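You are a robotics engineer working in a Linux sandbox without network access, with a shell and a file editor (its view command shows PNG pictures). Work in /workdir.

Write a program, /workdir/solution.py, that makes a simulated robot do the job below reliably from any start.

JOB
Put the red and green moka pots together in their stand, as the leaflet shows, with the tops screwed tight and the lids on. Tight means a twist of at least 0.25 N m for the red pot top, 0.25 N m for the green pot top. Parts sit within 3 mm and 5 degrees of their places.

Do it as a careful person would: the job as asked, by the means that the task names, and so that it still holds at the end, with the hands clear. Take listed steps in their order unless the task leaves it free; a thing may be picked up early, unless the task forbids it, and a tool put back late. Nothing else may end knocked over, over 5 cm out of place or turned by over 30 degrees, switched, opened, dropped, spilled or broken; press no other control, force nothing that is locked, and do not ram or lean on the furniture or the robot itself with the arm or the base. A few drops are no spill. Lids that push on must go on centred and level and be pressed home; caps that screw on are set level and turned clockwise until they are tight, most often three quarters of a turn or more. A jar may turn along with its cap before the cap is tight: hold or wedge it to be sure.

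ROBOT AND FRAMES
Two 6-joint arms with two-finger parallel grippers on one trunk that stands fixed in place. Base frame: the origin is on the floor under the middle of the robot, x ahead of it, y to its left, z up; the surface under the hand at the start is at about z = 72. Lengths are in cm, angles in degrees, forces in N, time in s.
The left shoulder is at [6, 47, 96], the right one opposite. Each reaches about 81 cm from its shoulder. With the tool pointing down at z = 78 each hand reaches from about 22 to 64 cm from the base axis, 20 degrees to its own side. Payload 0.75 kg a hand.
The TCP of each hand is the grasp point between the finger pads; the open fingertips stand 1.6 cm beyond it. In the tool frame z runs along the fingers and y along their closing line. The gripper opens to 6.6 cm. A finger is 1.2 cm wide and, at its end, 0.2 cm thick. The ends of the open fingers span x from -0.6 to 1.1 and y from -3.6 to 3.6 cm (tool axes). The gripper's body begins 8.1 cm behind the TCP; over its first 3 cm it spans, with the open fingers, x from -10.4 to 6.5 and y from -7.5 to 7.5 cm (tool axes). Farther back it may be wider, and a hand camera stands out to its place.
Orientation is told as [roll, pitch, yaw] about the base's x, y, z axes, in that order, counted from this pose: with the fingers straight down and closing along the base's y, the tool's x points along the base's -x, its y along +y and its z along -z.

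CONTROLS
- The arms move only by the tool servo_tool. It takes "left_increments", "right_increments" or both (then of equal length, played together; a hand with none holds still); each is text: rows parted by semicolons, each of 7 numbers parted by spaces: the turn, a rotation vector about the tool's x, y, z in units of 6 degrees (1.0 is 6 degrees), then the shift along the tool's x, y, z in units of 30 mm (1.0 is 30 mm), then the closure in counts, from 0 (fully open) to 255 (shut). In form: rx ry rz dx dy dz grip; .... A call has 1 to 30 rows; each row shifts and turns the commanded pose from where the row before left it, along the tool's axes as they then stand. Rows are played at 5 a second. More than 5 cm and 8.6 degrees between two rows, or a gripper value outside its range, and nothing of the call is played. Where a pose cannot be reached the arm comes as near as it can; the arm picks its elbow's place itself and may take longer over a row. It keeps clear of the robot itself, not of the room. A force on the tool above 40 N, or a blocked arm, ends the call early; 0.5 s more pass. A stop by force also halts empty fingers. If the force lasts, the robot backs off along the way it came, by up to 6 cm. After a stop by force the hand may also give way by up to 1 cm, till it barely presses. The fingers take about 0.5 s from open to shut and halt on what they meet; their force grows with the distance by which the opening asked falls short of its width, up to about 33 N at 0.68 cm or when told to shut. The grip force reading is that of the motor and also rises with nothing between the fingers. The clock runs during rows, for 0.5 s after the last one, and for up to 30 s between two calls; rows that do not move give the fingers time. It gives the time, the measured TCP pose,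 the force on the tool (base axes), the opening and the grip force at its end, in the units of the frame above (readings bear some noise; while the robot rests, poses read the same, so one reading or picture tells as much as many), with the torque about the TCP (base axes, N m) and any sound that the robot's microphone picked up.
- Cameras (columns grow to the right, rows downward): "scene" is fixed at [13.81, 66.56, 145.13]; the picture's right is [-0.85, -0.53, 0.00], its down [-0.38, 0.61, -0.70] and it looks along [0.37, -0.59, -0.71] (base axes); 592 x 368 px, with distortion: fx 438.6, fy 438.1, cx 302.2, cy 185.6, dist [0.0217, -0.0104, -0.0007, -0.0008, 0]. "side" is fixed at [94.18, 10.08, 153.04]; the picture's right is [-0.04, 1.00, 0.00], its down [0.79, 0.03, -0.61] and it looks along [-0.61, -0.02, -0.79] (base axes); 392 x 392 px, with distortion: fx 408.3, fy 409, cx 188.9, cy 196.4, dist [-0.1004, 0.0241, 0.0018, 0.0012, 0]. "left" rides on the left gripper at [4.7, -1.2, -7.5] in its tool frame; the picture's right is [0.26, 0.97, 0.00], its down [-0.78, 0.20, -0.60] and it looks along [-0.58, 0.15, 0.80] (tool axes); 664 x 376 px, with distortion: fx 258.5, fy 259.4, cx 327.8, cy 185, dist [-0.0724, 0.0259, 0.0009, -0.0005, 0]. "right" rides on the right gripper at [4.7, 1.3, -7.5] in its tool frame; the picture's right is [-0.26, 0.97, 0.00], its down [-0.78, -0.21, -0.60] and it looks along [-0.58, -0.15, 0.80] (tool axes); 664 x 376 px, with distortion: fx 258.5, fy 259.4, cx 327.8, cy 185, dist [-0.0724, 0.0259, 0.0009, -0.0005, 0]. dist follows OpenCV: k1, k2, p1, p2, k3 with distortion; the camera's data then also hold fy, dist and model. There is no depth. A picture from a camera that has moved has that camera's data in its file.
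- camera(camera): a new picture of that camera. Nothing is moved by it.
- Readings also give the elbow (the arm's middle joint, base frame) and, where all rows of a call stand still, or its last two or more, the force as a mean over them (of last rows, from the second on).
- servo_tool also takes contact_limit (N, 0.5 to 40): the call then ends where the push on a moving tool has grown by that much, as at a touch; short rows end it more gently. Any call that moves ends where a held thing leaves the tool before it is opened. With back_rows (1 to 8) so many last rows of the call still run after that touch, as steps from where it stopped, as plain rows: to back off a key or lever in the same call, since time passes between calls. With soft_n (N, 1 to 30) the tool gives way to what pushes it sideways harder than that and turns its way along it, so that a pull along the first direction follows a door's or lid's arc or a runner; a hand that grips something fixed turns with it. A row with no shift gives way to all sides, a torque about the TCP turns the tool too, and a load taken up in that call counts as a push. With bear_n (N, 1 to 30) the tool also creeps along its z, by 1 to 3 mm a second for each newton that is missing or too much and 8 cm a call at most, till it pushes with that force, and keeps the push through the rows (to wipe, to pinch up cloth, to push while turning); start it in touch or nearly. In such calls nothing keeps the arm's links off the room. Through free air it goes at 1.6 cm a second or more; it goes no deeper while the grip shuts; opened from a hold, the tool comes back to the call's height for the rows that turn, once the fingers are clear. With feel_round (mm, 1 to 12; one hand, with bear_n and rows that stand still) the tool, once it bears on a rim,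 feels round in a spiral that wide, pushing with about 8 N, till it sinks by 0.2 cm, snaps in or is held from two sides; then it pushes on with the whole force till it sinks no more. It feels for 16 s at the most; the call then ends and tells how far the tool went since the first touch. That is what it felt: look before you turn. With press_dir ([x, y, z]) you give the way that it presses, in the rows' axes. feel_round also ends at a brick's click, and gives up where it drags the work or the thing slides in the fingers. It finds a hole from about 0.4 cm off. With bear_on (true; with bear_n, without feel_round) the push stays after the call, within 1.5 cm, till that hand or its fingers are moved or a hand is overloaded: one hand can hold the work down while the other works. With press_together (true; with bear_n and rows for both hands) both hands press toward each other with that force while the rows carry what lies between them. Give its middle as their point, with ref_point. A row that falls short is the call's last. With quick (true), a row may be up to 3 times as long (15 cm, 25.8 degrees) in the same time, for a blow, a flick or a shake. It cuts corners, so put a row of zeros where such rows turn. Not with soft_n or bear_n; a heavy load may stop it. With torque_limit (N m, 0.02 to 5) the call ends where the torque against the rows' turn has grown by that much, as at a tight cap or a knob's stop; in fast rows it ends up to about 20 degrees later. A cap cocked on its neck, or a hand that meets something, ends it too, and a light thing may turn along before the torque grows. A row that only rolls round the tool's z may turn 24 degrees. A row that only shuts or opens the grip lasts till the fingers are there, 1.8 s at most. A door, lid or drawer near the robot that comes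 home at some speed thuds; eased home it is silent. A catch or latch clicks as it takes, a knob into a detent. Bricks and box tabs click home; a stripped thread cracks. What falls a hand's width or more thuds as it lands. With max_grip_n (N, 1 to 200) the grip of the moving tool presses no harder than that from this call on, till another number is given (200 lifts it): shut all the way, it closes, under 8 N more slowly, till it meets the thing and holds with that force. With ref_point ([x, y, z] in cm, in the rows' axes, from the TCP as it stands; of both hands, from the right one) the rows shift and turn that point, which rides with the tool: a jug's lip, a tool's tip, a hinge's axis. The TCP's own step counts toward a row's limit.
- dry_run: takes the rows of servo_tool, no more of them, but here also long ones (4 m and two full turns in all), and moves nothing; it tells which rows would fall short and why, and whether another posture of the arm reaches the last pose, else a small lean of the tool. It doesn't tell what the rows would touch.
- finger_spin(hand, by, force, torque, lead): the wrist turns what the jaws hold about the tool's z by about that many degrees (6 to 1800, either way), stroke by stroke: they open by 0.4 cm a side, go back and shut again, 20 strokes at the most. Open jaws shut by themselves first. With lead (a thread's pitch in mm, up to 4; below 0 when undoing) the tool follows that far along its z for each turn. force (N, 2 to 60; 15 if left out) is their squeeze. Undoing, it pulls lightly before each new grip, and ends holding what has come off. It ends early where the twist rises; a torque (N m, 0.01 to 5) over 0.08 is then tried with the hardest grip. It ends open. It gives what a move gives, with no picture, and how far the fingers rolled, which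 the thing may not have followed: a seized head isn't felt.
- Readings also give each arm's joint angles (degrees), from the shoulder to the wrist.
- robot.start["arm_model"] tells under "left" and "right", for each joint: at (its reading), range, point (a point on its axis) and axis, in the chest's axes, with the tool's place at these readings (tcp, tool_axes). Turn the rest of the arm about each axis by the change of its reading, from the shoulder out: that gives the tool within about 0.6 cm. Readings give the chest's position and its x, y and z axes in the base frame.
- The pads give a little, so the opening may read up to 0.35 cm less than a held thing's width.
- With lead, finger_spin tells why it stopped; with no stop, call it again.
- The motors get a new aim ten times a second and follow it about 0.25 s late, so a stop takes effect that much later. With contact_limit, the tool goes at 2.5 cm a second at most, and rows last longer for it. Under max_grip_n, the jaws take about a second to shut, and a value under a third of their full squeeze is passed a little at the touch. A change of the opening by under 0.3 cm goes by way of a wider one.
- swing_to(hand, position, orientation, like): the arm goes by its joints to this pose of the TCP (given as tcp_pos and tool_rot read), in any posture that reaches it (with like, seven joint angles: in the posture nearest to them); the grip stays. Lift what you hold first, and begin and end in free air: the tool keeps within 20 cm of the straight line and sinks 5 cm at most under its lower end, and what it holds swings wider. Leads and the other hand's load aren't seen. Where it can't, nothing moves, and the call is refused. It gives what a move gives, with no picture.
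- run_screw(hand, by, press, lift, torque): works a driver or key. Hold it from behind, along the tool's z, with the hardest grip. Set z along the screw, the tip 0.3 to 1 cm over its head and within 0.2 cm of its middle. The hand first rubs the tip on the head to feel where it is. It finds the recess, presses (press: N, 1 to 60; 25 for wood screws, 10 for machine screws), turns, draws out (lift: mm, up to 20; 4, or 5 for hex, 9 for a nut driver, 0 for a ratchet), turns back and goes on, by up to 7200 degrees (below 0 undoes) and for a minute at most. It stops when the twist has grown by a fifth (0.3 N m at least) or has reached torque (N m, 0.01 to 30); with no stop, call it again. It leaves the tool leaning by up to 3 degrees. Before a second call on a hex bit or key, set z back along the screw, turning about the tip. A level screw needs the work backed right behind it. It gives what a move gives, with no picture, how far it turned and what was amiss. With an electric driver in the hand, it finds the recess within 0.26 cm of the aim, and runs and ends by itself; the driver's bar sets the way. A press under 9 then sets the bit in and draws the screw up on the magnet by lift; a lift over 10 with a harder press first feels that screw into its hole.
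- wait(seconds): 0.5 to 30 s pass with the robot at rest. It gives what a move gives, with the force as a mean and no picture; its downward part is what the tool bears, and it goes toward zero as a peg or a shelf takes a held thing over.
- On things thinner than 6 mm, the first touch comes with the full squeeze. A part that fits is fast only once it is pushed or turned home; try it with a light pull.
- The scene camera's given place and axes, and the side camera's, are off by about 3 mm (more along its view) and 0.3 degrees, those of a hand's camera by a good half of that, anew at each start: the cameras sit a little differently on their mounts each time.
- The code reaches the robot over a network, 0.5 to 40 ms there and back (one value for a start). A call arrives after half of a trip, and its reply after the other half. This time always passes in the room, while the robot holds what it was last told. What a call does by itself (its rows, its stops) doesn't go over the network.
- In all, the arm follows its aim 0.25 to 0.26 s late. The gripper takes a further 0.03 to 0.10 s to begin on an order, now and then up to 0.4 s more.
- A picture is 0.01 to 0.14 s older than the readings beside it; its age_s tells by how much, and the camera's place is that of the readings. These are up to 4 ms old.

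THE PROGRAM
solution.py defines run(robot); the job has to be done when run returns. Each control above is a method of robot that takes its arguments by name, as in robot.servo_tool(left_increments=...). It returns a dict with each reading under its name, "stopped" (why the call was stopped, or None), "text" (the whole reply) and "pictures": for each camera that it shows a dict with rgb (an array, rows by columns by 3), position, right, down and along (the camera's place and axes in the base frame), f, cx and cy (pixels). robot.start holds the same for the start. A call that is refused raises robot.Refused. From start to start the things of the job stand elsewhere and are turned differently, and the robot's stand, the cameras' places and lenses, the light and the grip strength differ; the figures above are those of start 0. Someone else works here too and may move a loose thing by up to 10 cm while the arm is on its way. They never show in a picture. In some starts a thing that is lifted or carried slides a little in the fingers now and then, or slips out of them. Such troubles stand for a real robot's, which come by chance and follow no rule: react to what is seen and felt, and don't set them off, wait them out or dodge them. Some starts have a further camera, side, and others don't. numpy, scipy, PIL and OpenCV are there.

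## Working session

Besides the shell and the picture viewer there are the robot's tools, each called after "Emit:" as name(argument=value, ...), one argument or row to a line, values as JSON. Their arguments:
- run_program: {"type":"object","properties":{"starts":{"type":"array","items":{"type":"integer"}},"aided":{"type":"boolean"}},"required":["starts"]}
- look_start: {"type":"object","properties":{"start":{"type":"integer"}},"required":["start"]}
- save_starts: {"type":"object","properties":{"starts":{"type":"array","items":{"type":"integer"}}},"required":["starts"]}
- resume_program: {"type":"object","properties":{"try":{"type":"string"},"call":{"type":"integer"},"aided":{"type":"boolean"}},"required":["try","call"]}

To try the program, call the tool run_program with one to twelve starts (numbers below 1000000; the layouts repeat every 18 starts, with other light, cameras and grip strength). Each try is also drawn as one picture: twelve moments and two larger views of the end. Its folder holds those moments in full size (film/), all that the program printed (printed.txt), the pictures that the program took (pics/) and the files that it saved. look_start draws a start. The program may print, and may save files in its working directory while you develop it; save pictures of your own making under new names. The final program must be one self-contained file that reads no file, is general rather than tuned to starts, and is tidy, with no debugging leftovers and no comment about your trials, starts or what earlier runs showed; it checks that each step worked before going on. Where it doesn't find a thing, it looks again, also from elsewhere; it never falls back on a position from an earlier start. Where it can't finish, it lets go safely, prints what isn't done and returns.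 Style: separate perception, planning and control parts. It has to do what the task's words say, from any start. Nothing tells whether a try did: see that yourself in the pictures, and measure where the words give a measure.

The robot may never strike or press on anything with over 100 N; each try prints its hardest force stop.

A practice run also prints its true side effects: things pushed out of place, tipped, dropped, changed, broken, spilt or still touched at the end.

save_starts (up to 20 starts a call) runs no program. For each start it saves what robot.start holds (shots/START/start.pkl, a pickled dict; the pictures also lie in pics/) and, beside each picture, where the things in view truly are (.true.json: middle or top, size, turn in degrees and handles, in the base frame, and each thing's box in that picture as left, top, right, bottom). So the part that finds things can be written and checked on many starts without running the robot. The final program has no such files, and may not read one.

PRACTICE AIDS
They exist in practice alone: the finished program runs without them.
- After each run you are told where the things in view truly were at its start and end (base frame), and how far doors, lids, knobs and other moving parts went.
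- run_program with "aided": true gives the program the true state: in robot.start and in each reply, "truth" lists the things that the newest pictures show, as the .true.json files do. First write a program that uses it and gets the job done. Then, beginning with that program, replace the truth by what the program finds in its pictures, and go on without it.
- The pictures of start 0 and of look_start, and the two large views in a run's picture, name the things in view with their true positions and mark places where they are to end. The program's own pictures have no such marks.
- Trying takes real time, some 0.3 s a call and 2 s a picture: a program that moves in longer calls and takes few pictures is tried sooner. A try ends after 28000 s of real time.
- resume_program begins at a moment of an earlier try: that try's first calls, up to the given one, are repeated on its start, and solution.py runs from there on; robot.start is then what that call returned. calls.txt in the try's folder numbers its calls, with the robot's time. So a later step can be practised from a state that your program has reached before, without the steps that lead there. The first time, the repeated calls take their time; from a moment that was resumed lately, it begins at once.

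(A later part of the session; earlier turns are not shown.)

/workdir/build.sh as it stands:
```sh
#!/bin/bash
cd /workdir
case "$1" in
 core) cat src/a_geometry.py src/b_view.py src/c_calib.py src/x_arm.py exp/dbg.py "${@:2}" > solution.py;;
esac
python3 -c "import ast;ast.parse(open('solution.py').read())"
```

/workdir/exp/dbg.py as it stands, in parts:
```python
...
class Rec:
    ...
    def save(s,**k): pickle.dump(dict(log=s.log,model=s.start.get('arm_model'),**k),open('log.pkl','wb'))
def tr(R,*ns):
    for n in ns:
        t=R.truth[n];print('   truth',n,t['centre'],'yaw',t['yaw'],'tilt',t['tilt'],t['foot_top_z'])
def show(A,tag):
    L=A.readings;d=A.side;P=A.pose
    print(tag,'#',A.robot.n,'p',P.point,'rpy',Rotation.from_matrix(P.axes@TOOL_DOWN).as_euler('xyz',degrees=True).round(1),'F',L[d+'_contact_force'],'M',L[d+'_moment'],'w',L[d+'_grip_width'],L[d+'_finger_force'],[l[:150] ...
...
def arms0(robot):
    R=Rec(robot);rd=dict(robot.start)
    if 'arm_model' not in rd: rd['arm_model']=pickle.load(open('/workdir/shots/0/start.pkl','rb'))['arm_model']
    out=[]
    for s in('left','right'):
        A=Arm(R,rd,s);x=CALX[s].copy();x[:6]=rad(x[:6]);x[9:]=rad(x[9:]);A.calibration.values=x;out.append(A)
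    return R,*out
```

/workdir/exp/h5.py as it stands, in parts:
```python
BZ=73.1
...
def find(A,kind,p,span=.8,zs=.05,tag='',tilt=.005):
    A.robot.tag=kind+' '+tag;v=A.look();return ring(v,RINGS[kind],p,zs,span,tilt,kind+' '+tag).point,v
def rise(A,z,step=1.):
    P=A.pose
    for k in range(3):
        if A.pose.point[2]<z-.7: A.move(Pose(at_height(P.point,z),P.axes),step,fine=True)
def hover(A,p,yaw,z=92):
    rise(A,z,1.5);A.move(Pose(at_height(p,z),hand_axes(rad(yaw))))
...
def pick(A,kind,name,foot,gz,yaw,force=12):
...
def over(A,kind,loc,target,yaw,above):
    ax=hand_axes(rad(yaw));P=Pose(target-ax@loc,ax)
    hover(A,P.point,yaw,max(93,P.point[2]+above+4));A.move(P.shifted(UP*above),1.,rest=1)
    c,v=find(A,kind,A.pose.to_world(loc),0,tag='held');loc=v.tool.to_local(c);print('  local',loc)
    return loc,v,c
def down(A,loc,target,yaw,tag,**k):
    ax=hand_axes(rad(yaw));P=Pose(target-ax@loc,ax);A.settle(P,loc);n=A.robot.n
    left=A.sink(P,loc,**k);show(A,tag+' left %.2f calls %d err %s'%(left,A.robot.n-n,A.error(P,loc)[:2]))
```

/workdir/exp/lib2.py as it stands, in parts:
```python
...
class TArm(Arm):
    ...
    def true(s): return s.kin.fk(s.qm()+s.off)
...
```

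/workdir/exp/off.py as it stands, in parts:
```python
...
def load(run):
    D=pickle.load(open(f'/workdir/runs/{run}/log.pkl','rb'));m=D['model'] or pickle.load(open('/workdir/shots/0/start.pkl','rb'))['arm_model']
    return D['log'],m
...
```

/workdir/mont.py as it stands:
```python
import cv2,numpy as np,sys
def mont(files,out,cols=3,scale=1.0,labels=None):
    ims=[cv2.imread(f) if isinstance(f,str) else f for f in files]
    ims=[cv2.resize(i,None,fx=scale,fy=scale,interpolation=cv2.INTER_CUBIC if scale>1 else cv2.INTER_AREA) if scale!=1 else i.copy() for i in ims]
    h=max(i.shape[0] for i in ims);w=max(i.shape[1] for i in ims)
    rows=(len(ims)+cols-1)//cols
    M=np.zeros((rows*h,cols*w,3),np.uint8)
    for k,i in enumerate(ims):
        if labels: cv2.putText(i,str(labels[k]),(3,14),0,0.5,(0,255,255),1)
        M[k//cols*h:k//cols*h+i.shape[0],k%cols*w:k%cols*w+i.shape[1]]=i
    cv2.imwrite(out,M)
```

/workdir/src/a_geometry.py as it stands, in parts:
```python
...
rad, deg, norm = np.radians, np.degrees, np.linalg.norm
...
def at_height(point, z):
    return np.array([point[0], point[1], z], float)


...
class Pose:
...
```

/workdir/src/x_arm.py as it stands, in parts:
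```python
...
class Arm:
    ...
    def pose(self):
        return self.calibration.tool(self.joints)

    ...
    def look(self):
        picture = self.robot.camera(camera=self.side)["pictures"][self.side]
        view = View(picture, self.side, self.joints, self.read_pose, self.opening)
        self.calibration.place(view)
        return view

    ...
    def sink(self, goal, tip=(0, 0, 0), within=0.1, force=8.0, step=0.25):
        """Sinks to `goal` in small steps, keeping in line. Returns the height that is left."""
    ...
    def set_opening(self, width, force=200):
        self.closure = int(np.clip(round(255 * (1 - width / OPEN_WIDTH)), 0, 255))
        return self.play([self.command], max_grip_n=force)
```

Emit:
resume_program(
  try="runs/015_start0",
  call=408,
  aided=true,
)

```text
start 0: the program ran to its end; ended at 435 s after 77 calls; force stops 0; side effects: pot large top is still touched; picture: runs/016_start0/film.png
truly, at the start (base frame, cm): pot stand middle [44.9, 9.1, 74.4], turned -90.0 degrees; large boiler middle [33.3, 22.7, 76.3], turned -90.0 degrees; large filled funnel middle [57.7, 32.9, 75.9], turned -165.0 degrees; large gasket middle [33.4, 4.5, 73.6], turned -90.0 degrees; large filter plate middle [55.8, 23.1, 74.5], turned -90.0 degrees; red pot lid middle [31.0, 32.5, 74.7], turned -89.0 degrees; small boiler middle [36.0, -4.4, 75.9], turned -176.0 degrees; small filled funnel middle [55.4, -13.8, 75.5], turned 5.0 degrees; small gasket middle [33.3, 13.5, 73.6], turned -90.0 degrees; small filter plate middle [55.9, -4.9, 74.5], turned -90.0 degrees; green pot lid middle [35.3, -14.2, 74.7], turned 121.0 degrees; red pot top middle [45.8, 30.1, 76.9], turned -180.0 degrees; green pot top middle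 [46.1, -11.9, 76.4], turned -180.0 degrees; moka parts board middle [44.4, 9.1, 73.4], turned -90.0 degrees; walnut divider middle [37.7, -32.5, 73.0], turned -90.0 degrees; walnut divider middle [55.0, -32.5, 73.0], turned -90.0 degrees
truly, at the end (base frame, cm): pot stand middle [45.1, 8.9, 74.4], turned -91.0 degrees; large boiler middle [45.3, 15.0, 77.8], turned 49.0 degrees; red pot lid middle [31.1, 32.5, 74.7], turned -89.0 degrees; small boiler middle [36.0, -4.4, 75.9], turned -176.0 degrees; small filled funnel middle [55.4, -13.8, 75.5], turned 5.0 degrees; small gasket middle [33.4, 13.5, 73.6], turned -90.0 degrees; small filter plate middle [55.9, -4.9, 74.5], turned -90.0 degrees; green pot lid middle [35.3, -14.2, 74.7], turned 120.0 degrees; red pot top middle [46.8, 15.4, 83.3], turned -166.0 degrees; green pot top middle [46.1, -11.9, 76.4], turned -180.0 degrees; moka parts board middle [44.4, 9.1, 73.4], turned -90.0 degrees; walnut divider middle [37.7, -32.5, 73.0], turned -90.0 degrees; moka leaflet middle [76.7, 9.1, 85.3], turned -80.0 degrees; red napkin middle [51.1, 44.3, 73.6]; yellow bar cloth middle [35.3, 45.5, 74.1]; walnut divider middle [55.0, -32.5, 73.0], turned -90.0 degrees
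0, [45.2, 15.0, 77.8]), (-91.0, [45.0, 9.0, 74.4])] [79.5, 87.0]
turn 11 # 57 p [44.92 15.18 85.63] rpy [  0.1  -0.6 -50.7] F [-3.8, 4.0, 8.4] M [-0.03, 0.12, 0.24] w 6.08 32.8 
       [(-26.0, [43.8, 15.6, 83.3]), (-175.0, [45.2, 14.9, 77.8]), (-91.0, [45.0, 9.0, 74.4])] [79.6, 87.0]
turn 12 # 59 p [44.96 15.17 85.61] rpy [  0.2  -0.6 -65.2] F [2.3, -1.8, 12.8] M [-0.01, 0.49, 0.33] w 6.08 32.1 
       [(-40.0, [44.0, 15.9, 83.3]), (171.0, [45.3, 14.9, 77.8]), (-91.0, [45.0, 9.0, 74.4])] [79.6, 87.0]
turn 13 # 61 p [44.96 15.18 85.58] rpy [  0.3  -0.6 -80.1] F [1.4, -0.7, 10.9] M [-0.03, 0.3, 0.33] w 6.05 31.8 
       [(-54.0, [44.3, 16.2, 83.3]), (157.0, [45.2, 14.9, 77.8]), (-91.0, [45.1, 9.0, 74.4])] [79.6, 87.0]
turn 14 # 63 p [44.95 15.1  85.54] rpy [  0.6  -0.6 -95.5] F [0.0, 0.2, 10.5] M [0.07, 0.36, 0.25] w 6.05 31.9 
       [(-69.0, [44.6, 16.3, 83.3]), (143.0, [45.2, 14.8, 77.8]), (-91.0, [45.1, 8.9, 74.4])] [79.6, 87.0]
turn 15 # 65 p [44.97 15.15 85.4 ] rpy [   0.6   -0.4 -110.5] F [2.2, -2.5, 12.4] M [0.2, 0.48, 0.3] w 5.95 29.3 
       [(-79.0, [44.9, 16.4, 83.3]), (133.0, [45.2, 14.8, 77.8]), (-91.0, [45.1, 8.9, 74.4])] [79.6, 87.0]
turn 16 # 67 p [44.95 15.11 85.37] rpy [   0.8   -0.1 -125.6] F [-1.2, -0.6, 9.6] M [0.16, 0.21, 0.26] w 5.95 29.0 
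       [(-94.0, [45.3, 16.4, 83.3]), (119.0, [45.2, 14.8, 77.8]), (-91.0, [45.1, 8.9, 74.4])] [79.5, 87.0]
turn 17 # 69 p [44.97 15.11 85.35] rpy [   0.9    0.  -140.9] F [-0.4, 0.3, 10.6] M [0.26, 0.15, 0.2] w 5.95 28.8 
       [(-109.0, [45.7, 16.3, 83.3]), (105.0, [45.2, 14.8, 77.8]), (-91.0, [45.1, 8.9, 74.4])] [79.6, 87.0]
turn 18 # 71 p [44.97 15.15 85.33] rpy [   0.7    0.3 -156.1] F [-0.6, 0.7, 10.9] M [0.28, 0.18, 0.19] w 5.95 28.7 
       [(-124.0, [46.1, 16.2, 83.3]), (90.0, [45.2, 14.9, 77.8]), (-91.0, [45.1, 8.9, 74.4])] [79.6, 87.0]
turn 19 # 73 p [45.03 15.16 85.33] rpy [   0.7    0.5 -171.1] F [-1.5, 0.6, 9.9] M [0.23, 0.02, 0.18] w 5.95 28.8 
       [(-138.0, [46.4, 15.9, 83.3]), (76.0, [45.3, 14.9, 77.8]), (-91.0, [45.1, 8.9, 74.4])] [79.6, 87.0]
turn 20 # 75 p [45.03 15.27 85.31] rpy [  0.4   0.5 174.5] F [-7.2, 6.5, 7.9] M [-0.14, -0.25, 0.25] w 5.95 28.6 
       [(-152.0, [46.7, 15.7, 83.3]), (62.0, [45.3, 15.0, 77.8]), (-91.0, [45.1, 8.9, 74.4])] [79.6, 87.0]
turn 21 # 77 p [45.06 15.25 85.22] rpy [  0.3   0.7 159.6] F [-7.8, 6.6, 8.1] M [-0.19, -0.19, 0.27] w 5.94 28.2 
       [(-166.0, [46.8, 15.4, 83.3]), (49.0, [45.3, 15.0, 77.8]), (-91.0, [45.1, 8.9, 74.4])] [79.6, 87.0]
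```

```bash
cd /workdir; d=$(ls -d runs/* | tail -1); cut -c1-280 $d/printed.txt | head -34
```

```text
risen # 4 p [45.   15.28 90.39] rpy [ -0.    0.6 150. ] F [0.1, 1.4, -5.5] M [-0.11, 0.01, -0.01] w 6.61 0.1 
       [(151.0, [46.5, 14.2, 83.3]), (-84.0, [45.1, 15.0, 77.8]), (-90.0, [45.0, 9.0, 74.4])] [79.6, 87.0]
  ring top  [44.86 15.27 79.58] tilt [ 0.06 -0.04] sup 0.81 seen 1.00
regrip left -0.02 calls 18 err [ 0.05 -0.09] # 31 p [44.81 15.36 85.93] rpy [ -0.1  -0.2 128. ] F [1.2, 1.1, 2.1] M [0.18, 0.13, -0.04] w 6.61 0.0 
regrip # 33 p [44.87 15.27 85.85] rpy [ -0.1   0.  128.1] F [3.3, -1.9, 7.0] M [0.09, 0.12, -0.03] w 6.1 32.9 
       [(151.0, [46.5, 14.2, 83.3]), (-84.0, [45.1, 15.0, 77.8]), (-90.0, [45.0, 9.0, 74.4])] [79.6, 87.0]
turn 0 # 35 p [44.91 15.23 85.83] rpy [ -0.    0.3 113.6] F [-1.7, 3.3, 7.7] M [-0.14, -0.13, 0.08] w 6.09 33.1 
       [(137.0, [46.3, 13.9, 83.3]), (-85.0, [45.1, 15.0, 77.8]), (-90.0, [45.0, 9.0, 74.4])] [79.6, 87.1]
turn 1 # 37 p [44.9  15.18 85.8 ] rpy [-0.2  0.3 98.5] F [-2.7, 2.6, 8.0] M [-0.11, -0.09, 0.06] w 6.09 32.8 
       [(122.0, [46.0, 13.6, 83.3]), (-85.0, [45.2, 15.0, 77.8]), (-90.0, [45.0, 9.0, 74.4])] [79.6, 87.0]
turn 2 # 39 p [44.93 15.15 85.75] rpy [-0.5  0.3 83.4] F [-0.8, 1.9, 12.8] M [0.0, 0.12, 0.05] w 6.09 32.9 
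       [(106.0, [45.6, 13.4, 83.3]), (-85.0, [45.2, 14.9, 77.8]), (-90.0, [45.0, 9.0, 74.4])] [79.6, 87.0]
turn 3 # 41 p [44.93 15.19 85.72] rpy [-0.6  0.2 68.3] F [0.1, 0.9, 11.0] M [0.04, 0.08, 0.05] w 6.09 32.7 
       [(91.0, [45.2, 13.3, 83.3]), (-85.0, [45.2, 14.9, 77.8]), (-90.0, [45.0, 9.0, 74.4])] [79.6, 87.0]
turn 4 # 43 p [44.93 15.21 85.7 ] rpy [-0.5  0.1 54.3] F [-3.9, 3.9, 11.2] M [0.13, 0.11, 0.24] w 6.09 32.6 
       [(77.0, [44.8, 13.4, 83.3]), (-85.0, [45.2, 14.9, 77.8]), (-90.0, [45.0, 9.0, 74.4])] [79.6, 87.0]
turn 5 # 45 p [44.95 15.27 85.71] rpy [-0.5 -0.2 39.4] F [-4.8, 3.7, 10.0] M [0.11, -0.05, 0.27] w 6.08 32.8 
       [(63.0, [44.5, 13.6, 83.3]), (-92.0, [45.2, 15.0, 77.8]), (-90.0, [45.0, 9.0, 74.4])] [79.5, 87.0]
turn 6 # 47 p [44.97 15.29 85.66] rpy [-0.4 -0.3 24.8] F [-3.2, 2.2, 11.2] M [0.26, 0.07, 0.31] w 6.08 33.0 
       [(49.0, [44.2, 13.8, 83.3]), (-105.0, [45.2, 15.0, 77.8]), (-90.0, [45.0, 9.0, 74.4])] [79.6, 87.0]
turn 7 # 49 p [44.95 15.3  85.66] rpy [-0.3 -0.4  9.2] F [-5.7, 3.9, 9.3] M [0.1, -0.07, 0.22] w 6.08 31.9 
       [(33.0, [43.9, 14.1, 83.3]), (-119.0, [45.2, 15.0, 77.8]), (-90.0, [45.0, 9.0, 74.4])] [79.6, 87.0]
turn 8 # 51 p [44.96 15.3  85.65] rpy [-0.3 -0.4 -5.5] F [-3.7, 3.8, 10.5] M [0.29, -0.03, 0.3] w 6.08 32.5 
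       [(19.0, [43.7, 14.5, 83.3]), (-133.0, [45.2, 15.0, 77.8]), (-90.0, [45.0, 9.0, 74.4])] [79.5, 87.0]
turn 9 # 53 p [44.97 15.31 85.63] rpy [ -0.1  -0.5 -20.7] F [-3.3, 2.4, 8.3] M [0.12, 0.2, 0.24] w 6.08 32.5 
       [(4.0, [43.7, 14.9, 83.3]), (-147.0, [45.3, 15.0, 77.8]), (-90.0, [45.0, 9.0, 74.4])] [79.6, 87.0]
turn 10 # 55 p [44.96 15.29 85.62] rpy [ -0.   -0.5 -35.3] F [-0.6, 0.5, 12.2] M [0.03, 0.26, 0.34] w 6.08 31.7 
       [(-11.0, [43.7, 15.3, 83.3]), (-161.0, [45.2, 15.0, 77.8]), (-91.0, [45.0, 9.0, 74.4])] [79.5, 87.0]
turn 11 # 57 p [44.92 15.18 85.63] rpy [  0.1  -0.6 -50.7] F [-3.8, 4.0, 8.4] M [-0.03, 0.12, 0.24] w 6.08 32.8 
       [(-26.0, [43.8, 15.6, 83.3]), (-175.0, [45.2, 14.9, 77.8]), (-91.0, [45.0, 9.0, 74.4])] [79.6, 87.0]
turn 12 # 59 p [44.96 15.17 85.61] rpy [  0.2  -0.6 -65.2] F [2.3, -1.8, 12.8] M [-0.01, 0.49, 0.33] w 6.08 32.1 
       [(-40.0, [44.0, 15.9, 83.3]), (171.0, [45.3, 14.9, 77.8]), (-91.0, [45.0, 9.0, 74.4])] [79.6, 87.0]
turn 13 # 61 p [44.96 15.18 85.58] rpy [  0.3  -0.6 -80.1] F [1.4, -0.7, 10.9] M [-0.03, 0.3, 0.33] w 6.05 31.8 
       [(-54.0, [44.3, 16.2, 83.3]), (157.0, [45.2, 14.9, 77.8]), (-91.0, [45.1, 9.0, 74.4])] [79.6, 87.0]
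```

```bash
cd /workdir
cat > exp/e13.py <<'E'
def run(robot):
    R,A,B=arms0(robot);A.closure=255;c=np.array([44.9,15.3,86.1])
    def st(tag):
        R.tag=tag;A.look();show(A,tag);print('      rel',(R.truth['red pot top']['yaw']-R.truth['large boiler']['yaw'])%360,[(R.truth[n]['yaw'],R.truth[n]['centre']) for n in('red pot top','large boiler','pot stand')],R.truth['red pot top']['foot_top_z'])
    for f in (15,15,22,22,22,28,28,28):
        r=R.servo_tool(left_increments=';'.join(['0 0 0 0 0 0 255']*4+['0 0 .5 0 0 0 255']*5),bear_n=f,torque_limit=1.2);A.readings.update(r)
        st('turn %d'%f)
    A.command=A.joints;A.command_known=False
    r=R.wait(seconds=1);A.readings.update(r);show(A,'wait')
    A.set_opening(6.6);show(A,'open');rise(A,91,.5);st('risen')
    c,_=find(A,'top',at_height(c,79.45));yaw=-30
    hover(A,c,yaw,95)
    loc=pick(A,'lid','red pot lid',BZ,3.4,-30,20)
    hover(A,A.pose.point,yaw,97)
    loc,v,_=over(A,'lid',loc,at_height(c,86.9),yaw,2.5)
    down(A,loc,at_height(c,85.5),yaw,'lid');R.tag='lid down';A.look();tr(R,'red pot lid','red pot top')
    for f in (12,20,28):
        A.sink(Pose(at_height(c,85)-A.pose.axes@loc,A.pose.axes),loc,force=f);show(A,'press');R.tag='lid press';A.look();tr(R,'red pot lid')
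    R.save()
E
./build.sh core exp/h5.py exp/e13.py
```

```text
(no output)
```

Emit:
resume_program(
  try="runs/016_start0",
  call=453,
  aided=true,
)

```text
start 0: the program ran to its end; ended at 508 s after 105 calls; force stops 1, the hardest at 40 N; side effects: pot large lid is still touched; picture: runs/017_start0/film.png
truly, at the start (base frame, cm): pot stand middle [44.9, 9.1, 74.4], turned -90.0 degrees; large boiler middle [33.3, 22.7, 76.3], turned -90.0 degrees; large filled funnel middle [57.7, 32.9, 75.9], turned -165.0 degrees; large gasket middle [33.4, 4.5, 73.6], turned -90.0 degrees; large filter plate middle [55.8, 23.1, 74.5], turned -90.0 degrees; red pot lid middle [31.0, 32.5, 74.7], turned -89.0 degrees; small boiler middle [36.0, -4.4, 75.9], turned -176.0 degrees; small filled funnel middle [55.4, -13.8, 75.5], turned 5.0 degrees; small gasket middle [33.3, 13.5, 73.6], turned -90.0 degrees; small filter plate middle [55.9, -4.9, 74.5], turned -90.0 degrees; green pot lid middle [35.3, -14.2, 74.7], turned 121.0 degrees; red pot top middle [45.8, 30.1, 76.9], turned -180.0 degrees; green pot top middle [46.1, -11.9, 76.4], turned -180.0 degrees; moka parts board middle [44.4, 9.1, 73.4], turned -90.0 degrees; walnut divider middle [37.7, -32.5, 73.0], turned -90.0 degrees; walnut divider middle [55.0, -32.5, 73.0], turned -90.0 degrees
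truly, at the end (base frame, cm): pot stand middle [45.3, 8.7, 74.4], turned -92.0 degrees; large boiler middle [45.6, 14.8, 77.8], turned -149.0 degrees; red pot lid middle [45.6, 14.7, 87.9], turned -89.0 degrees; small boiler middle [36.1, -4.4, 75.9], turned -176.0 degrees; small filled funnel middle [55.4, -13.8, 75.5], turned 5.0 degrees; small gasket middle [33.4, 13.5, 73.6], turned -90.0 degrees; small filter plate middle [56.0, -4.9, 74.5], turned -90.0 degrees; green pot lid middle [35.3, -14.2, 74.7], turned 120.0 degrees; red pot top middle [44.0, 15.2, 83.2], turned -15.0 degrees; green pot top middle [46.1, -12.0, 76.4], turned -180.0 degrees; moka parts board middle [44.4, 9.0, 73.4], turned -90.0 degrees; walnut divider middle [37.7, -32.5, 73.0], turned -90.0 degrees; moka leaflet middle [76.7, 9.1, 85.3], turned -80.0 degrees; red napkin middle [51.1, 44.3, 73.6]; yellow bar cloth middle [35.3, 45.5, 74.1]; walnut divider middle [55.0, -32.5, 73.0], turned -90.0 degrees
 -0.07] w 5.76 30.1 ['stopped in row 8 (left hand): the force on the tool passed its limit at 40 N (the readings are from after the stop); the commanded pose is now the mea']
      rel 136.0 [(-2.0, [43.8, 14.9, 83.3]), (-138.0, [45.4, 14.9, 77.8]), (-91.0, [45.2, 8.8, 74.4])] [79.5, 87.0]
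turn 28 # 14 p [45.66 14.72 83.36] rpy [  0.2  -3.3 -49.8] F [-17.0, 12.4, 26.0] M [0.45, 0.69, 0.58] w 5.79 31.1 
      rel 134.0 [(-13.0, [44.3, 14.8, 83.4]), (-147.0, [45.6, 14.7, 77.9]), (-91.0, [45.3, 8.8, 74.4])] [79.4, 87.4]
turn 28 # 16 p [45.64 13.97 83.32] rpy [  1.5  -4.3 -66.8] F [-8.8, 5.6, 26.0] M [0.09, 1.13, 0.09] w 5.79 29.9 
      rel 134.0 [(-15.0, [44.0, 14.9, 83.3]), (-149.0, [45.6, 14.7, 77.9]), (-92.0, [45.3, 8.7, 74.4])] [79.5, 87.2]
wait # 17 p [45.67 13.95 83.32] rpy [  1.5  -4.4 -66.8] F [-8.4, 5.6, 26.8] M [0.05, 1.09, 0.12] w 5.8 30.1 
open # 18 p [45.65 13.95 83.38] rpy [  1.5  -4.5 -66.8] F [3.5, -3.4, 0.9] M [0.15, 0.13, -0.01] w 6.63 0.0 
risen # 21 p [45.65 14.08 91.31] rpy [  1.6  -4.7 -67. ] F [-2.7, 2.9, -5.5] M [-0.18, -0.11, -0.01] w 6.63 0.0 
      rel 134.0 [(-15.0, [44.1, 15.2, 83.3]), (-149.0, [45.6, 14.8, 77.8]), (-92.0, [45.3, 8.7, 74.4])] [79.6, 87.0]
  ring top  [45.4  15.13 79.5 ] tilt [-0.02  0.08] sup 0.79 seen 1.00
  ring lid pre [30.75 32.71 73.11] tilt [0.02 0.07] sup 0.91 seen 1.00
grip lid left 0.08 # 54 p [30.77 32.54 76.56] rpy [ -0.2  -0.2 -30.1] F [-3.0, 1.2, 2.3] M [-0.03, -0.14, -0.02] w 1.47 19.1 
  ring lid gripped [30.73 32.64 73.12] tilt [-0.    0.02] sup 0.88 seen 0.61
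  local [0.09 0.07 3.44]
  ring lid held [45.78 15.02 89.92] tilt [-0.05  0.09] sup 0.84 seen 0.61
  local [0.09 0.09 3.42]
lid left 0.73 calls 18 err [-0.09  0.09] # 80 p [45.52 14.93 89.65] rpy [ -0.   -0.1 -30. ] F [5.4, -3.7, 8.3] M [0.09, 0.23, -0.01] w 1.47 19.1 
   truth red pot lid [45.7, 14.7, 87.9] yaw -89.0 tilt 0 [86.3, 89.5]
   truth red pot top [44.1, 15.2, 83.3] yaw -15.0 tilt 0 [79.5, 87.0]
press # 85 p [45.53 14.94 89.61] rpy [  0.   -0.2 -30.1] F [6.3, -6.0, 13.2] M [0.21, 0.16, -0.05] w 1.47 19.7 
   truth red pot lid [45.7, 14.7, 87.9] yaw -89.0 tilt 0 [86.3, 89.5]
press # 96 p [45.45 14.99 89.21] rpy [ -0.2  -1.1 -30.1] F [9.2, -5.3, 22.0] M [0.19, 0.25, 0.0] w 1.47 19.8 
   truth red pot lid [45.6, 14.7, 87.9] yaw -89.0 tilt 0 [86.3, 89.4]
press # 104 p [45.43 14.99 89.16] rpy [ -0.2  -1.5 -30.1] F [8.2, -4.8, 33.0] M [0.32, 0.34, -0.03] w 1.47 19.1 
   truth red pot lid [45.6, 14.7, 87.9] yaw -89.0 tilt 0 [86.3, 89.4]
```

```bash
cd /workdir; d=$(ls -d runs/* | tail -1); cut -c1-240 $d/printed.txt | head -26; grep -v '\[\]$' $d/trace.txt | cut -c1-300
```

```text
turn 15 # 2 p [45.   15.22 84.93] rpy [-0.7 -0.3 24.7] F [-3.1, 3.3, 13.5] M [0.32, 0.25, 0.32] w 5.92 27.7 
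      rel 153.0 [(59.0, [44.4, 13.6, 83.3]), (-94.0, [45.2, 15.0, 77.8]), (-90.0, [45.0, 9.0, 74.4])] [79.5, 87.0]
turn 15 # 4 p [45.12 15.22 84.72] rpy [-0.7 -0.6 10.3] F [-6.2, 5.3, 15.3] M [0.16, -0.08, 0.5] w 5.89 27.7 
      rel 149.0 [(47.0, [44.3, 13.8, 83.3]), (-102.0, [45.3, 15.0, 77.8]), (-91.0, [45.1, 9.0, 74.4])] [79.5, 87.0]
turn 22 # 6 p [45.2  15.24 83.22] rpy [-0.4 -0.9 -4. ] F [-3.0, 1.6, 27.2] M [1.19, 0.48, 0.59] w 5.76 30.4 
      rel 140.0 [(32.0, [44.0, 14.1, 83.2]), (-108.0, [45.3, 15.0, 77.8]), (-91.0, [45.1, 8.9, 74.4])] [79.5, 87.0]
turn 22 # 8 p [45.23 15.15 83.23] rpy [ -0.2  -1.2 -19.7] F [-3.0, 4.8, 24.4] M [0.7, 0.65, 0.56] w 5.76 30.0 
      rel 139.0 [(17.0, [43.9, 14.5, 83.2]), (-122.0, [45.4, 14.9, 77.8]), (-91.0, [45.1, 8.9, 74.4])] [79.5, 87.0]
turn 22 # 10 p [45.24 15.1  83.22] rpy [ -0.1  -1.3 -34.1] F [-6.0, 5.4, 24.9] M [0.61, 0.12, 0.63] w 5.76 30.5 
      rel 137.0 [(2.0, [43.8, 14.8, 83.2]), (-135.0, [45.4, 14.9, 77.8]), (-91.0, [45.1, 8.9, 74.4])] [79.5, 87.0]
turn 28 # 12 p [45.26 15.05 83.25] rpy [  0.   -1.5 -38. ] F [2.6, -2.3, 5.4] M [0.05, 0.13, -0.07] w 5.76 30.1 ['stopped in row 8 (left hand): the force on the tool passed its limit at 40 N (the readings are from after the stop); the comma
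      rel 136.0 [(-2.0, [43.8, 14.9, 83.3]), (-138.0, [45.4, 14.9, 77.8]), (-91.0, [45.2, 8.8, 74.4])] [79.5, 87.0]
turn 28 # 14 p [45.66 14.72 83.36] rpy [  0.2  -3.3 -49.8] F [-17.0, 12.4, 26.0] M [0.45, 0.69, 0.58] w 5.79 31.1 
      rel 134.0 [(-13.0, [44.3, 14.8, 83.4]), (-147.0, [45.6, 14.7, 77.9]), (-91.0, [45.3, 8.8, 74.4])] [79.4, 87.4]
turn 28 # 16 p [45.64 13.97 83.32] rpy [  1.5  -4.3 -66.8] F [-8.8, 5.6, 26.0] M [0.09, 1.13, 0.09] w 5.79 29.9 
      rel 134.0 [(-15.0, [44.0, 14.9, 83.3]), (-149.0, [45.6, 14.7, 77.9]), (-92.0, [45.3, 8.7, 74.4])] [79.5, 87.2]
wait # 17 p [45.67 13.95 83.32] rpy [  1.5  -4.4 -66.8] F [-8.4, 5.6, 26.8] M [0.05, 1.09, 0.12] w 5.8 30.1 
open # 18 p [45.65 13.95 83.38] rpy [  1.5  -4.5 -66.8] F [3.5, -3.4, 0.9] M [0.15, 0.13, -0.01] w 6.63 0.0 
risen # 21 p [45.65 14.08 91.31] rpy [  1.6  -4.7 -67. ] F [-2.7, 2.9, -5.5] M [-0.18, -0.11, -0.01] w 6.63 0.0 
      rel 134.0 [(-15.0, [44.1, 15.2, 83.3]), (-149.0, [45.6, 14.8, 77.8]), (-92.0, [45.3, 8.7, 74.4])] [79.6, 87.0]
  ring top  [45.4  15.13 79.5 ] tilt [-0.02  0.08] sup 0.79 seen 1.00
  ring lid pre [30.75 32.71 73.11] tilt [0.02 0.07] sup 0.91 seen 1.00
grip lid left 0.08 # 54 p [30.77 32.54 76.56] rpy [ -0.2  -0.2 -30.1] F [-3.0, 1.2, 2.3] M [-0.03, -0.14, -0.02] w 1.47 19.1 
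  ring lid gripped [30.73 32.64 73.12] tilt [-0.    0.02] sup 0.88 seen 0.61
  local [0.09 0.07 3.44]
  ring lid held [45.78 15.02 89.92] tilt [-0.05  0.09] sup 0.84 seen 0.61
11 servo_tool left rows 9 {'bear_n': 28, 'torque_limit': 1.2} p [45.42, 14.53, 83.54] rot [-1.5, -3.1, -38.4] F [2.6, -2.3, 5.4] M [0.05, 0.13, -0.07] w 5.76 30.1 ['stopped in row 8 (left hand): the force on the tool passed its limit at 40 N (the readings are from after the stop); the commanded pose
```

```bash
cd /workdir
cat > /tmp/t.py <<'E'
import json,glob,numpy as np
S={'L':np.array([6,47]),'R':np.array([6,-47])}
names={'boiler':('large boiler','small boiler'),'funnel':('large filled funnel','small filled funnel'),'gasket':('large gasket','small gasket'),'plate':('large filter plate','small filter plate'),'top':('red pot top','green pot top'),'lid':('red pot lid','green pot lid')}
ALL={}
for s in range(18):
    T={}
    for f in glob.glob(f'/workdir/shots/{s}/pics/*.true.json'):
        J=json.load(open(f));J=J if isinstance(J,list) else J.get('things',J)
        for t in J: T[t['name']]=t
    ALL[s]=T
    st=T['pot stand'];c=np.array(st['centre'][:2]);u=np.array([np.cos(np.radians(st['yaw'])),np.sin(np.radians(st['yaw']))])
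    pk=[c-6*u,c+6*u];d=lambda p,a:np.linalg.norm(p-S[a])
    out=f"{s:2d} st {c} "+' '.join(f"{d(p,'L'):.0f}/{d(p,'R'):.0f}" for p in pk)+' | '
    for k,ns in names.items():
        for n,p in zip(ns,pk):
            if n not in T: out+=' ?? ';continue
            q=np.array(T[n]['centre'][:2])
            a=min('LR',key=lambda a:max(d(q,a),d(p,a)));m=max(d(q,a),d(p,a));mp=min(d(q,'L'),d(q,'R'))
            out+=f"{a}{m:.0f}" +(f"({mp:.0f})" if mp>59 else '')+' '
        out+='| '
    print(out)
import pickle;pickle.dump(ALL,open('/workdir/shots/all.pkl','wb'))
print(ALL[0]['pot stand'],ALL[0]['red pot top'])
E
python3 /tmp/t.py
```

```text
 0 st [44.9  9.1] 50/73 59/63 | L50 L60 | L54 R63(60) | L51 L59 | L55 R65(65) | L50 R63 | L50 R63 | 
 1 st [43.9  7.4] 51/71 59/62 | L51 L59 | R71 L60(60) | L54 L63(63) | L55 R64(64) | L51 R62 | L51 R62 | 
 2 st [43.  -2.2] 66/53 57/63 | R66 L63 | R65(65) L65(65) | L66 L57 | L66(60) R63 | L66 R63 | L66 R63 | 
 3 st [40.2 12.5] 44/74 53/64 | L44 L53 | L58 L54 | L72(60) L53 | L49 R64(64) | L44 L63 | L44 L62 | 
 4 st [40.5 12. ] 45/74 54/63 | L45 R63(62) | L61(61) L54 | L45 L54 | L50 R64(64) | L45 L61 | L45 L60 | 
 5 st [45.5  7. ] 52/72 61/62 | L52 L61 | R72 L63(63) | L53 L61 | L57 R64(64) | L52 R62 | L52 R62 | 
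 6 st [43.2  7.6] 50/71 59/61 | L50 L59 | L68 L62(62) | L50 L59 | L54 R63(63) | L50 R61 | L50 R61(60) | 
 7 st [44.9  7.1] 52/72 60/62 | L52 R62 | L62(62) L60 | L52 L60 | L56 R64(64) | L53 R62(59) | L52 R62 | 
 8 st [46.1  8. ] 52/73 60/63 | L52 L60 | L67(67) L61(61) | L52 R63 | L57 R66(66) | L52 R63 | L52 R63(63) | 
 9 st [45.5 12. ] 49/76 57/66 | L49 L57 | L62(62) R66(60) | L49 L57 | L55 R68(68) | L54 R66 | L49 L63 | 
10 st [41.5 10.8] 46/73 55/63 | L46 L55 | L61(61) L55 | L47 L55 | L50 R64(64) | L46 R63 | L46 L62 | 
11 st [45.5 17. ] 46/80 53/70 | L46 L53 | L61(61) L60(60) | L46 L53 | L53 L67(67) | L48 L65(59) | L46 L60 | 
12 st [43.9  7.2] 51/71 59/61 | L51 L59 | L61(61) L59 | L67 L59 | L55 R63(63) | L51 R61 | L51 R61 | 
13 st [40.8 12.3] 45/74 53/64 | L45 L54 | L61(61) R64 | L45 L53 | L50 R64(64) | L45 L64 | L45 L62 | 
14 st [47.6 11.9] 58/67 51/77 | L58 L54 | L58 L51 | L58 L51 | L58 L67(67) | L58 L70(62) | L58 L60 | 
15 st [40.5 17. ] 42/78 50/67 | L42 L50 | L51 L53 | L42 L50 | L48 L63(63) | L42 L66 | L42 L57 | 
16 st [40.2 22.9] 39/83 46/72 | L39 L46 | L55 L52 | L39 L46 | L46 L59(59) | L39 L56 | L39 L54 | 
17 st [44.9  6.9] 52/71 60/62 | L52 L61 | R71 L60 | L54 L60 | L56 R64(64) | L52 R62 | L52 R62 | 
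{'name': 'pot stand', 'centre': [44.9, 9.1, 74.4], 'size': [21.0, 8.4, 2.4], 'yaw': -90.0, 'tilt': 0, 'foot_top_z': [73.2, 75.6], 'box': [191, 77, 370, 178]} {'name': 'red pot top', 'centre': [45.8, 30.1, 76.9], 'size': [9.4, 6.2, 7.4], 'yaw': -180.0, 'tilt': 0, 'foot_top_z': [73.2, 80.6], 'box': [403, 139, 467, 180]}
```

```bash
cd /workdir; cat exp/ba.py exp/pba.py; python3 - <<'E'
import sys,pickle;sys.path.insert(0,'/workdir')
from mont import mont
mont([f'/workdir/shots/{s}/pics/000_scene.png' for s in range(18)][:12],'/workdir/v/m.png',3,.8,list(range(18)))
A=pickle.load(open('/workdir/shots/all.pkl','rb'))
for s,T in A.items():
    b=T['moka parts board'];print(s,b['centre'],b['foot_top_z'],b['yaw'],[(n,[round(t['centre'][0]-b['centre'][0]),round(t['centre'][1]-b['centre'][1])],t['foot_top_z'][1]) for n,t in T.items() if not any(k in n for k in('large','small','pot','board'))])
E
```

```text
from fit import *
import scipy.sparse as sp, scipy.sparse.linalg as spl
def feats(cam,side):
    g=cv2.cvtColor(cam.rgb,cv2.COLOR_RGB2GRAY);g=(np.sqrt(g/255.)*255).astype(np.uint8)
    m=cv2.erode(fmask(side),np.ones((9,9),np.uint8))
    k,d=cv2.SIFT_create(contrastThreshold=.015,enable_precise_upscale=True).detectAndCompute(g,m)
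    d=np.sqrt(d/d.sum(1,keepdims=True))
    return np.array([x.pt for x in k]),d
def tracks(cams,F):
    rays=[c.rays(f[0]) for c,f in zip(cams,F)];rays=[r/np.linalg.norm(r,axis=1)[:,None] for r in rays]
    par={}
    def find(a):
        while par.setdefault(a,a)!=a: a=par[a]
        return a
    npair=0
    for i in range(len(cams)):
        for j in range(i):
            S=F[i][1]@F[j][1].T;a=np.arange(len(S));b=S.argmax(1);s1=S[a,b];mut=S.argmax(0)[b]==a
            S[a,b]=0;s2=S.max(1);ok=mut&((1-s1)<.7**2*(1-s2));a=a[ok];b=b[ok]
            if len(a)<12: continue
            A=rays[i][a]@cams[i].R;B=rays[j][b]@cams[j].R
            E,inl=cv2.findEssentialMat(A[:,:2]/A[:,2:],B[:,:2]/B[:,2:],np.eye(3),cv2.RANSAC,.999,1/258)
            if inl is None or inl.sum()<12: continue
            npair+=1
            for x,y in zip(a[inl.ravel()>0],b[inl.ravel()>0]): par[find((i,x))]=find((j,y))
    G={}
    for a in list(par): G.setdefault(find(a),[]).append(a)
    T=[g for g in G.values() if len({v for v,_ in g})==len(g) and len(g)>=3]
    return T,rays
def skew(v):
    K=np.zeros((len(v),3,3));K[:,0,1]=-v[:,2];K[:,0,2]=v[:,1];K[:,1,0]=v[:,2];K[:,1,2]=-v[:,0];K[:,2,0]=-v[:,1];K[:,2,1]=v[:,0];return K
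if __name__=='__main__':
  for run in sys.argv[1:]:
    D=pickle.load(open(f'runs/{run}/log.pkl','rb'));PO=pickle.load(open(f'runs/{run}/poses.pkl','rb'))
    cams=[Cam(l['pic']) for l in D['log']];F=[feats(c,l['cam']) for c,l in zip(cams,D['log'])]
    T,rays=tracks(cams,F);print('feats',np.mean([len(f[0]) for f in F]),'tracks',len(T),'obs',sum(map(len,T)))
    C=np.array([p[0] for p in PO]);R=np.array([p[1] for p in PO]);C0=C.copy();R0_=R.copy()
    X=[];vi=[];pi=[];ob=[]
    for g in T:
        d=np.array([(rays[v][k]@cams[v].R)@R[v].T for v,k in g]);c=C[[v for v,_ in g]]
        Pm=np.eye(3)-d[:,:,None]*d[:,None]
        if np.linalg.eigvalsh(Pm.mean(0))[0]<.002: continue
        x=np.linalg.solve(Pm.sum(0),np.einsum('nij,nj->i',Pm,c))
        if (((x-c)*d).sum(1)<4).any(): continue
        for v,k in g: vi.append(v);pi.append(len(X));n=rays[v][k]@cams[v].R;ob.append(n[:2]/n[2])
        X.append(x)
    X=np.array(X);vi=np.array(vi);pi=np.array(pi);ob=np.array(ob);nv=len(C);no=len(vi)
    for it in range(40):
        d=X[pi]-C[vi];Y=np.einsum('nji,nj->ni',R[vi],d);Y[:,2]=np.maximum(Y[:,2],1);r=(Y[:,:2]/Y[:,2:]-ob)*258
        Jp=np.zeros((no,2,3));Jp[:,0,0]=Jp[:,1,1]=1;Jp[:,:,2]=-Y[:,:2]/Y[:,2:];Jp*=258/Y[:,2,None,None]
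        JX=Jp@R[vi].transpose(0,2,1);JC=np.concatenate([-JX,JX@skew(d)],2)
        sg=max(.5,6*.8**it);w=1/(1+(r**2).sum(1)/sg**2)/.4
        rows=np.repeat(np.arange(2*no),9);cols=np.concatenate([vi[:,None]*6+np.arange(6),6*nv+pi[:,None]*3+np.arange(3)],1).repeat(2,0).ravel()
        J=sp.csr_matrix(((np.concatenate([JC,JX],2)*w[:,None,None]).ravel(),(rows,cols)));H=(J.T@J).tocsc();g=J.T@(r*w[:,None]).ravel()
        pr=np.r_[np.tile([1/.3**2]*3+[1/.01**2]*3,nv),np.full(3*len(X),1e-3)]
        g[:6*nv]+=pr[:6*nv]*np.c_[C-C0,Rot.from_matrix(R@R0_.transpose(0,2,1)).as_rotvec()].ravel()
        H=H+sp.diags(pr);dx=-spl.spsolve(H.tocsc(),g);dc=dx[:6*nv].reshape(-1,6)
        C+=dc[:,:3];R=Rot.from_rotvec(dc[:,3:]).as_matrix()@R;X+=dx[6*nv:].reshape(-1,3)
    e=np.linalg.norm(r,axis=1);print('med px',np.median(e),'inl',(e<1).mean(),np.bincount(vi[e<1],minlength=nv))
    print('moved',np.median(np.abs(C-C0),0),np.abs(C-C0).max(0))
    Hc=H[:6*nv,:6*nv].toarray()
    out=[(C[v],R[v],dict(cov=np.linalg.inv(Hc[6*v:6*v+6,6*v:6*v+6])*4)) for v in range(nv)]
    pickle.dump(out,open(f'runs/{run}/poses_ba.pkl','wb'))
from ba import *
import os
def grav(k,q):
    p,R,J,P,A=k.fk(q,True)
    pts=[(P[1]+P[2])/2,(P[2]+P[4])/2,P[4]+8*R[:,2]];ms=[.8,.8,.9];last=[1,2,5]
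    t=np.zeros(6)
    for x,m,l in zip(pts,ms,last):
        for j in range(l+1): t[j]+=A[j]@np.cross((x-P[j])/100,[0,0,-9.8*m])
    return t
def load(run):
    D=pickle.load(open(f'runs/{run}/log.pkl','rb'))
    cams=[Cam(l['pic']) for l in D['log']]
    f=f'runs/{run}/tracks.pkl'
    if not os.path.exists(f):
        F=[feats(c,l['cam']) for c,l in zip(cams,D['log'])];pickle.dump(tracks(cams,F),open(f,'wb'))
    return D,cams,*pickle.load(open(f,'rb'))
def basis(q,g,e,use):
    cols=[np.eye(6)];pr=[1,1.5,1.5,3,3,3]
    if 'g' in use: cols.append(np.diag(g)[:,[1,2,4]]);pr+=[.3,.3,1]
    if 'b' in use: cols.append(np.diag(np.tanh(e/.15)));pr+=[.2]*6
    if 's' in use: cols+= [np.diag(np.sin(q)),np.diag(np.cos(q))];pr+=[.5]*12
    return np.hstack(cols),pr
def solve(D,cams,T,rays,use,X0):
    K={s:Kin(D['model'][s]) for s in('left','right')};V=[]
    for l,cam in zip(D['log'],cams):
        m=D['moves'][l['move']];k=K[l['cam']];q=k.ik(m['p'],m['R'],m['q']);qc=k.ik(m['cp'],m['cR'],m['q'])
        B,pr=basis(q,grav(k,q),np.degrees(qc-q),use);p,R=k.fk(q)
        V.append((k,q,B,R.T@(cam.c-p),R.T@cam.R,int(l['cam']=='right')))
    nb=B.shape[1];pr=pr+[.2]*3+[.2]*3+([.3]*6 if 'w' in use else [1e-4]*6);n1=len(pr);pr=np.tile(pr,2)
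    def poses(x):
        C=[];Rs=[];Js=[]
        for k,q,B,c0,Rc,s in V:
            y=x[s*n1:(s+1)*n1];p,R,J,_,_=k.fk(q+np.radians(B@y[:nb]),True)
            c=p+R@(c0+y[nb:nb+3]);Rr=R@rot(np.radians(y[nb+3:nb+6]))@Rc
            J=J.copy();J[:3]+=np.cross(J[3:].T,c-p).T;A=np.zeros((6,2*n1));a=A[:,s*n1:(s+1)*n1]
            a[:,:nb]=np.radians(J@B);a[:3,nb:nb+3]=R;a[3:,nb+3:nb+6]=np.radians(R)
            Q=rot(np.radians(y[nb+9:]));c=k.sh+Q@(c-k.sh)+y[nb+6:nb+9];Rr=Q@Rr
            a[:3,nb+6:nb+9]=np.eye(3);a[3:,nb+9:]=np.radians(np.eye(3));a[:3,nb+9:]=-np.radians(skew((c-k.sh)[None])[0])
            C.append(c);Rs.append(Rr);Js.append(A)
        return np.array(C),np.array(Rs),np.array(Js)
    x=np.zeros(2*n1)
    C,R=X0
    X=[];vi=[];pi=[];ob=[]
    for g in T:
        d=np.array([(rays[v][k]@cams[v].R)@R[v].T for v,k in g]);c=C[[v for v,_ in g]]
        Pm=np.eye(3)-d[:,:,None]*d[:,None]
        if np.linalg.eigvalsh(Pm.mean(0))[0]<.002: continue
        xx=np.linalg.solve(Pm.sum(0),np.einsum('nij,nj->i',Pm,c))
        if (((xx-c)*d).sum(1)<4).any(): continue
        for v,k in g: vi.append(v);pi.append(len(X));n=rays[v][k]@cams[v].R;ob.append(n[:2]/n[2])
        X.append(xx)
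    X=np.array(X);vi=np.array(vi);pi=np.array(pi);ob=np.array(ob);no=len(vi);S=sp.csr_matrix((np.ones(no),(pi,np.arange(no))))
    for it in range(30):
        C,R,Js=poses(x)
        d=X[pi]-C[vi];Y=np.einsum('nji,nj->ni',R[vi],d);Y[:,2]=np.maximum(Y[:,2],1);r=(Y[:,:2]/Y[:,2:]-ob)*258
        Jp=np.zeros((no,2,3));Jp[:,0,0]=Jp[:,1,1]=1;Jp[:,:,2]=-Y[:,:2]/Y[:,2:];Jp*=258/Y[:,2,None,None]
        sg=max(.6,30*.75**it);w=1/(1+(r**2).sum(1)/sg**2)/.6
        JX=Jp@R[vi].transpose(0,2,1)*w[:,None,None];JC=np.concatenate([-JX,JX@skew(d)],2)@Js[vi];rw=r*w[:,None]
        Hx=(S@(JX.transpose(0,2,1)@JX).reshape(no,-1)).reshape(-1,3,3)+1e-3*np.eye(3);Hi=np.linalg.inv(Hx)
        Wm=(S@(JX.transpose(0,2,1)@JC).reshape(no,-1)).reshape(len(X),3,-1);gx=S@np.einsum('nij,ni->nj',JX,rw)
        A=JC.reshape(2*no,-1);HW=(Hi@Wm).reshape(-1,2*n1)
        H=A.T@A-Wm.reshape(-1,2*n1).T@HW+np.diag(1/pr**2);g=A.T@rw.ravel()-HW.T@gx.ravel()+x/pr**2
        dx=-np.linalg.solve(H,g);x+=dx;X-=np.einsum('nij,nj->ni',Hi,gx+Wm@dx)
    e=np.linalg.norm(r,axis=1)
    print(use,'med px %.3f inl %.3f'%(np.median(e),(e<1).mean()))
    return x.reshape(2,-1),np.sqrt(np.diag(np.linalg.inv(H))).reshape(2,-1),C,R
if __name__=='__main__':
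  for run in sys.argv[1:]:
    D,cams,T,rays=load(run);PO=pickle.load(open(f'runs/{run}/poses_ba.pkl','rb'));X0=np.array([p[0] for p in PO]),np.array([p[1] for p in PO])
    for use in ('','g','gb','gw','gs','gbws'):
        x,sd,C,R=solve(D,cams,T,rays,use,X0)
        if use in('g','gb','gs'): print(x[:,:-6]);
        if use=='gw': print(x[:,-6:])
        if use=='g': pickle.dump(list(zip(C,R)),open(f'runs/{run}/poses_p.pkl','wb'));PE=pickle.load(open(f'runs/{run}/poses.pkl','rb'));print('vs edges',np.median(C-[p[0] for p in PE],0))
0 [44.4, 9.1, 73.4] [72.0, 74.8] -90.0 [('walnut divider', [11, -42], 73.4)]
1 [43.4, 7.4, 73.4] [72.0, 74.8] -89.0 [('walnut divider', [12, -40], 73.4)]Traceback (most recent call last):
  File "<stdin>", line 6, in <module>
KeyError: 'foot_top_z'
```

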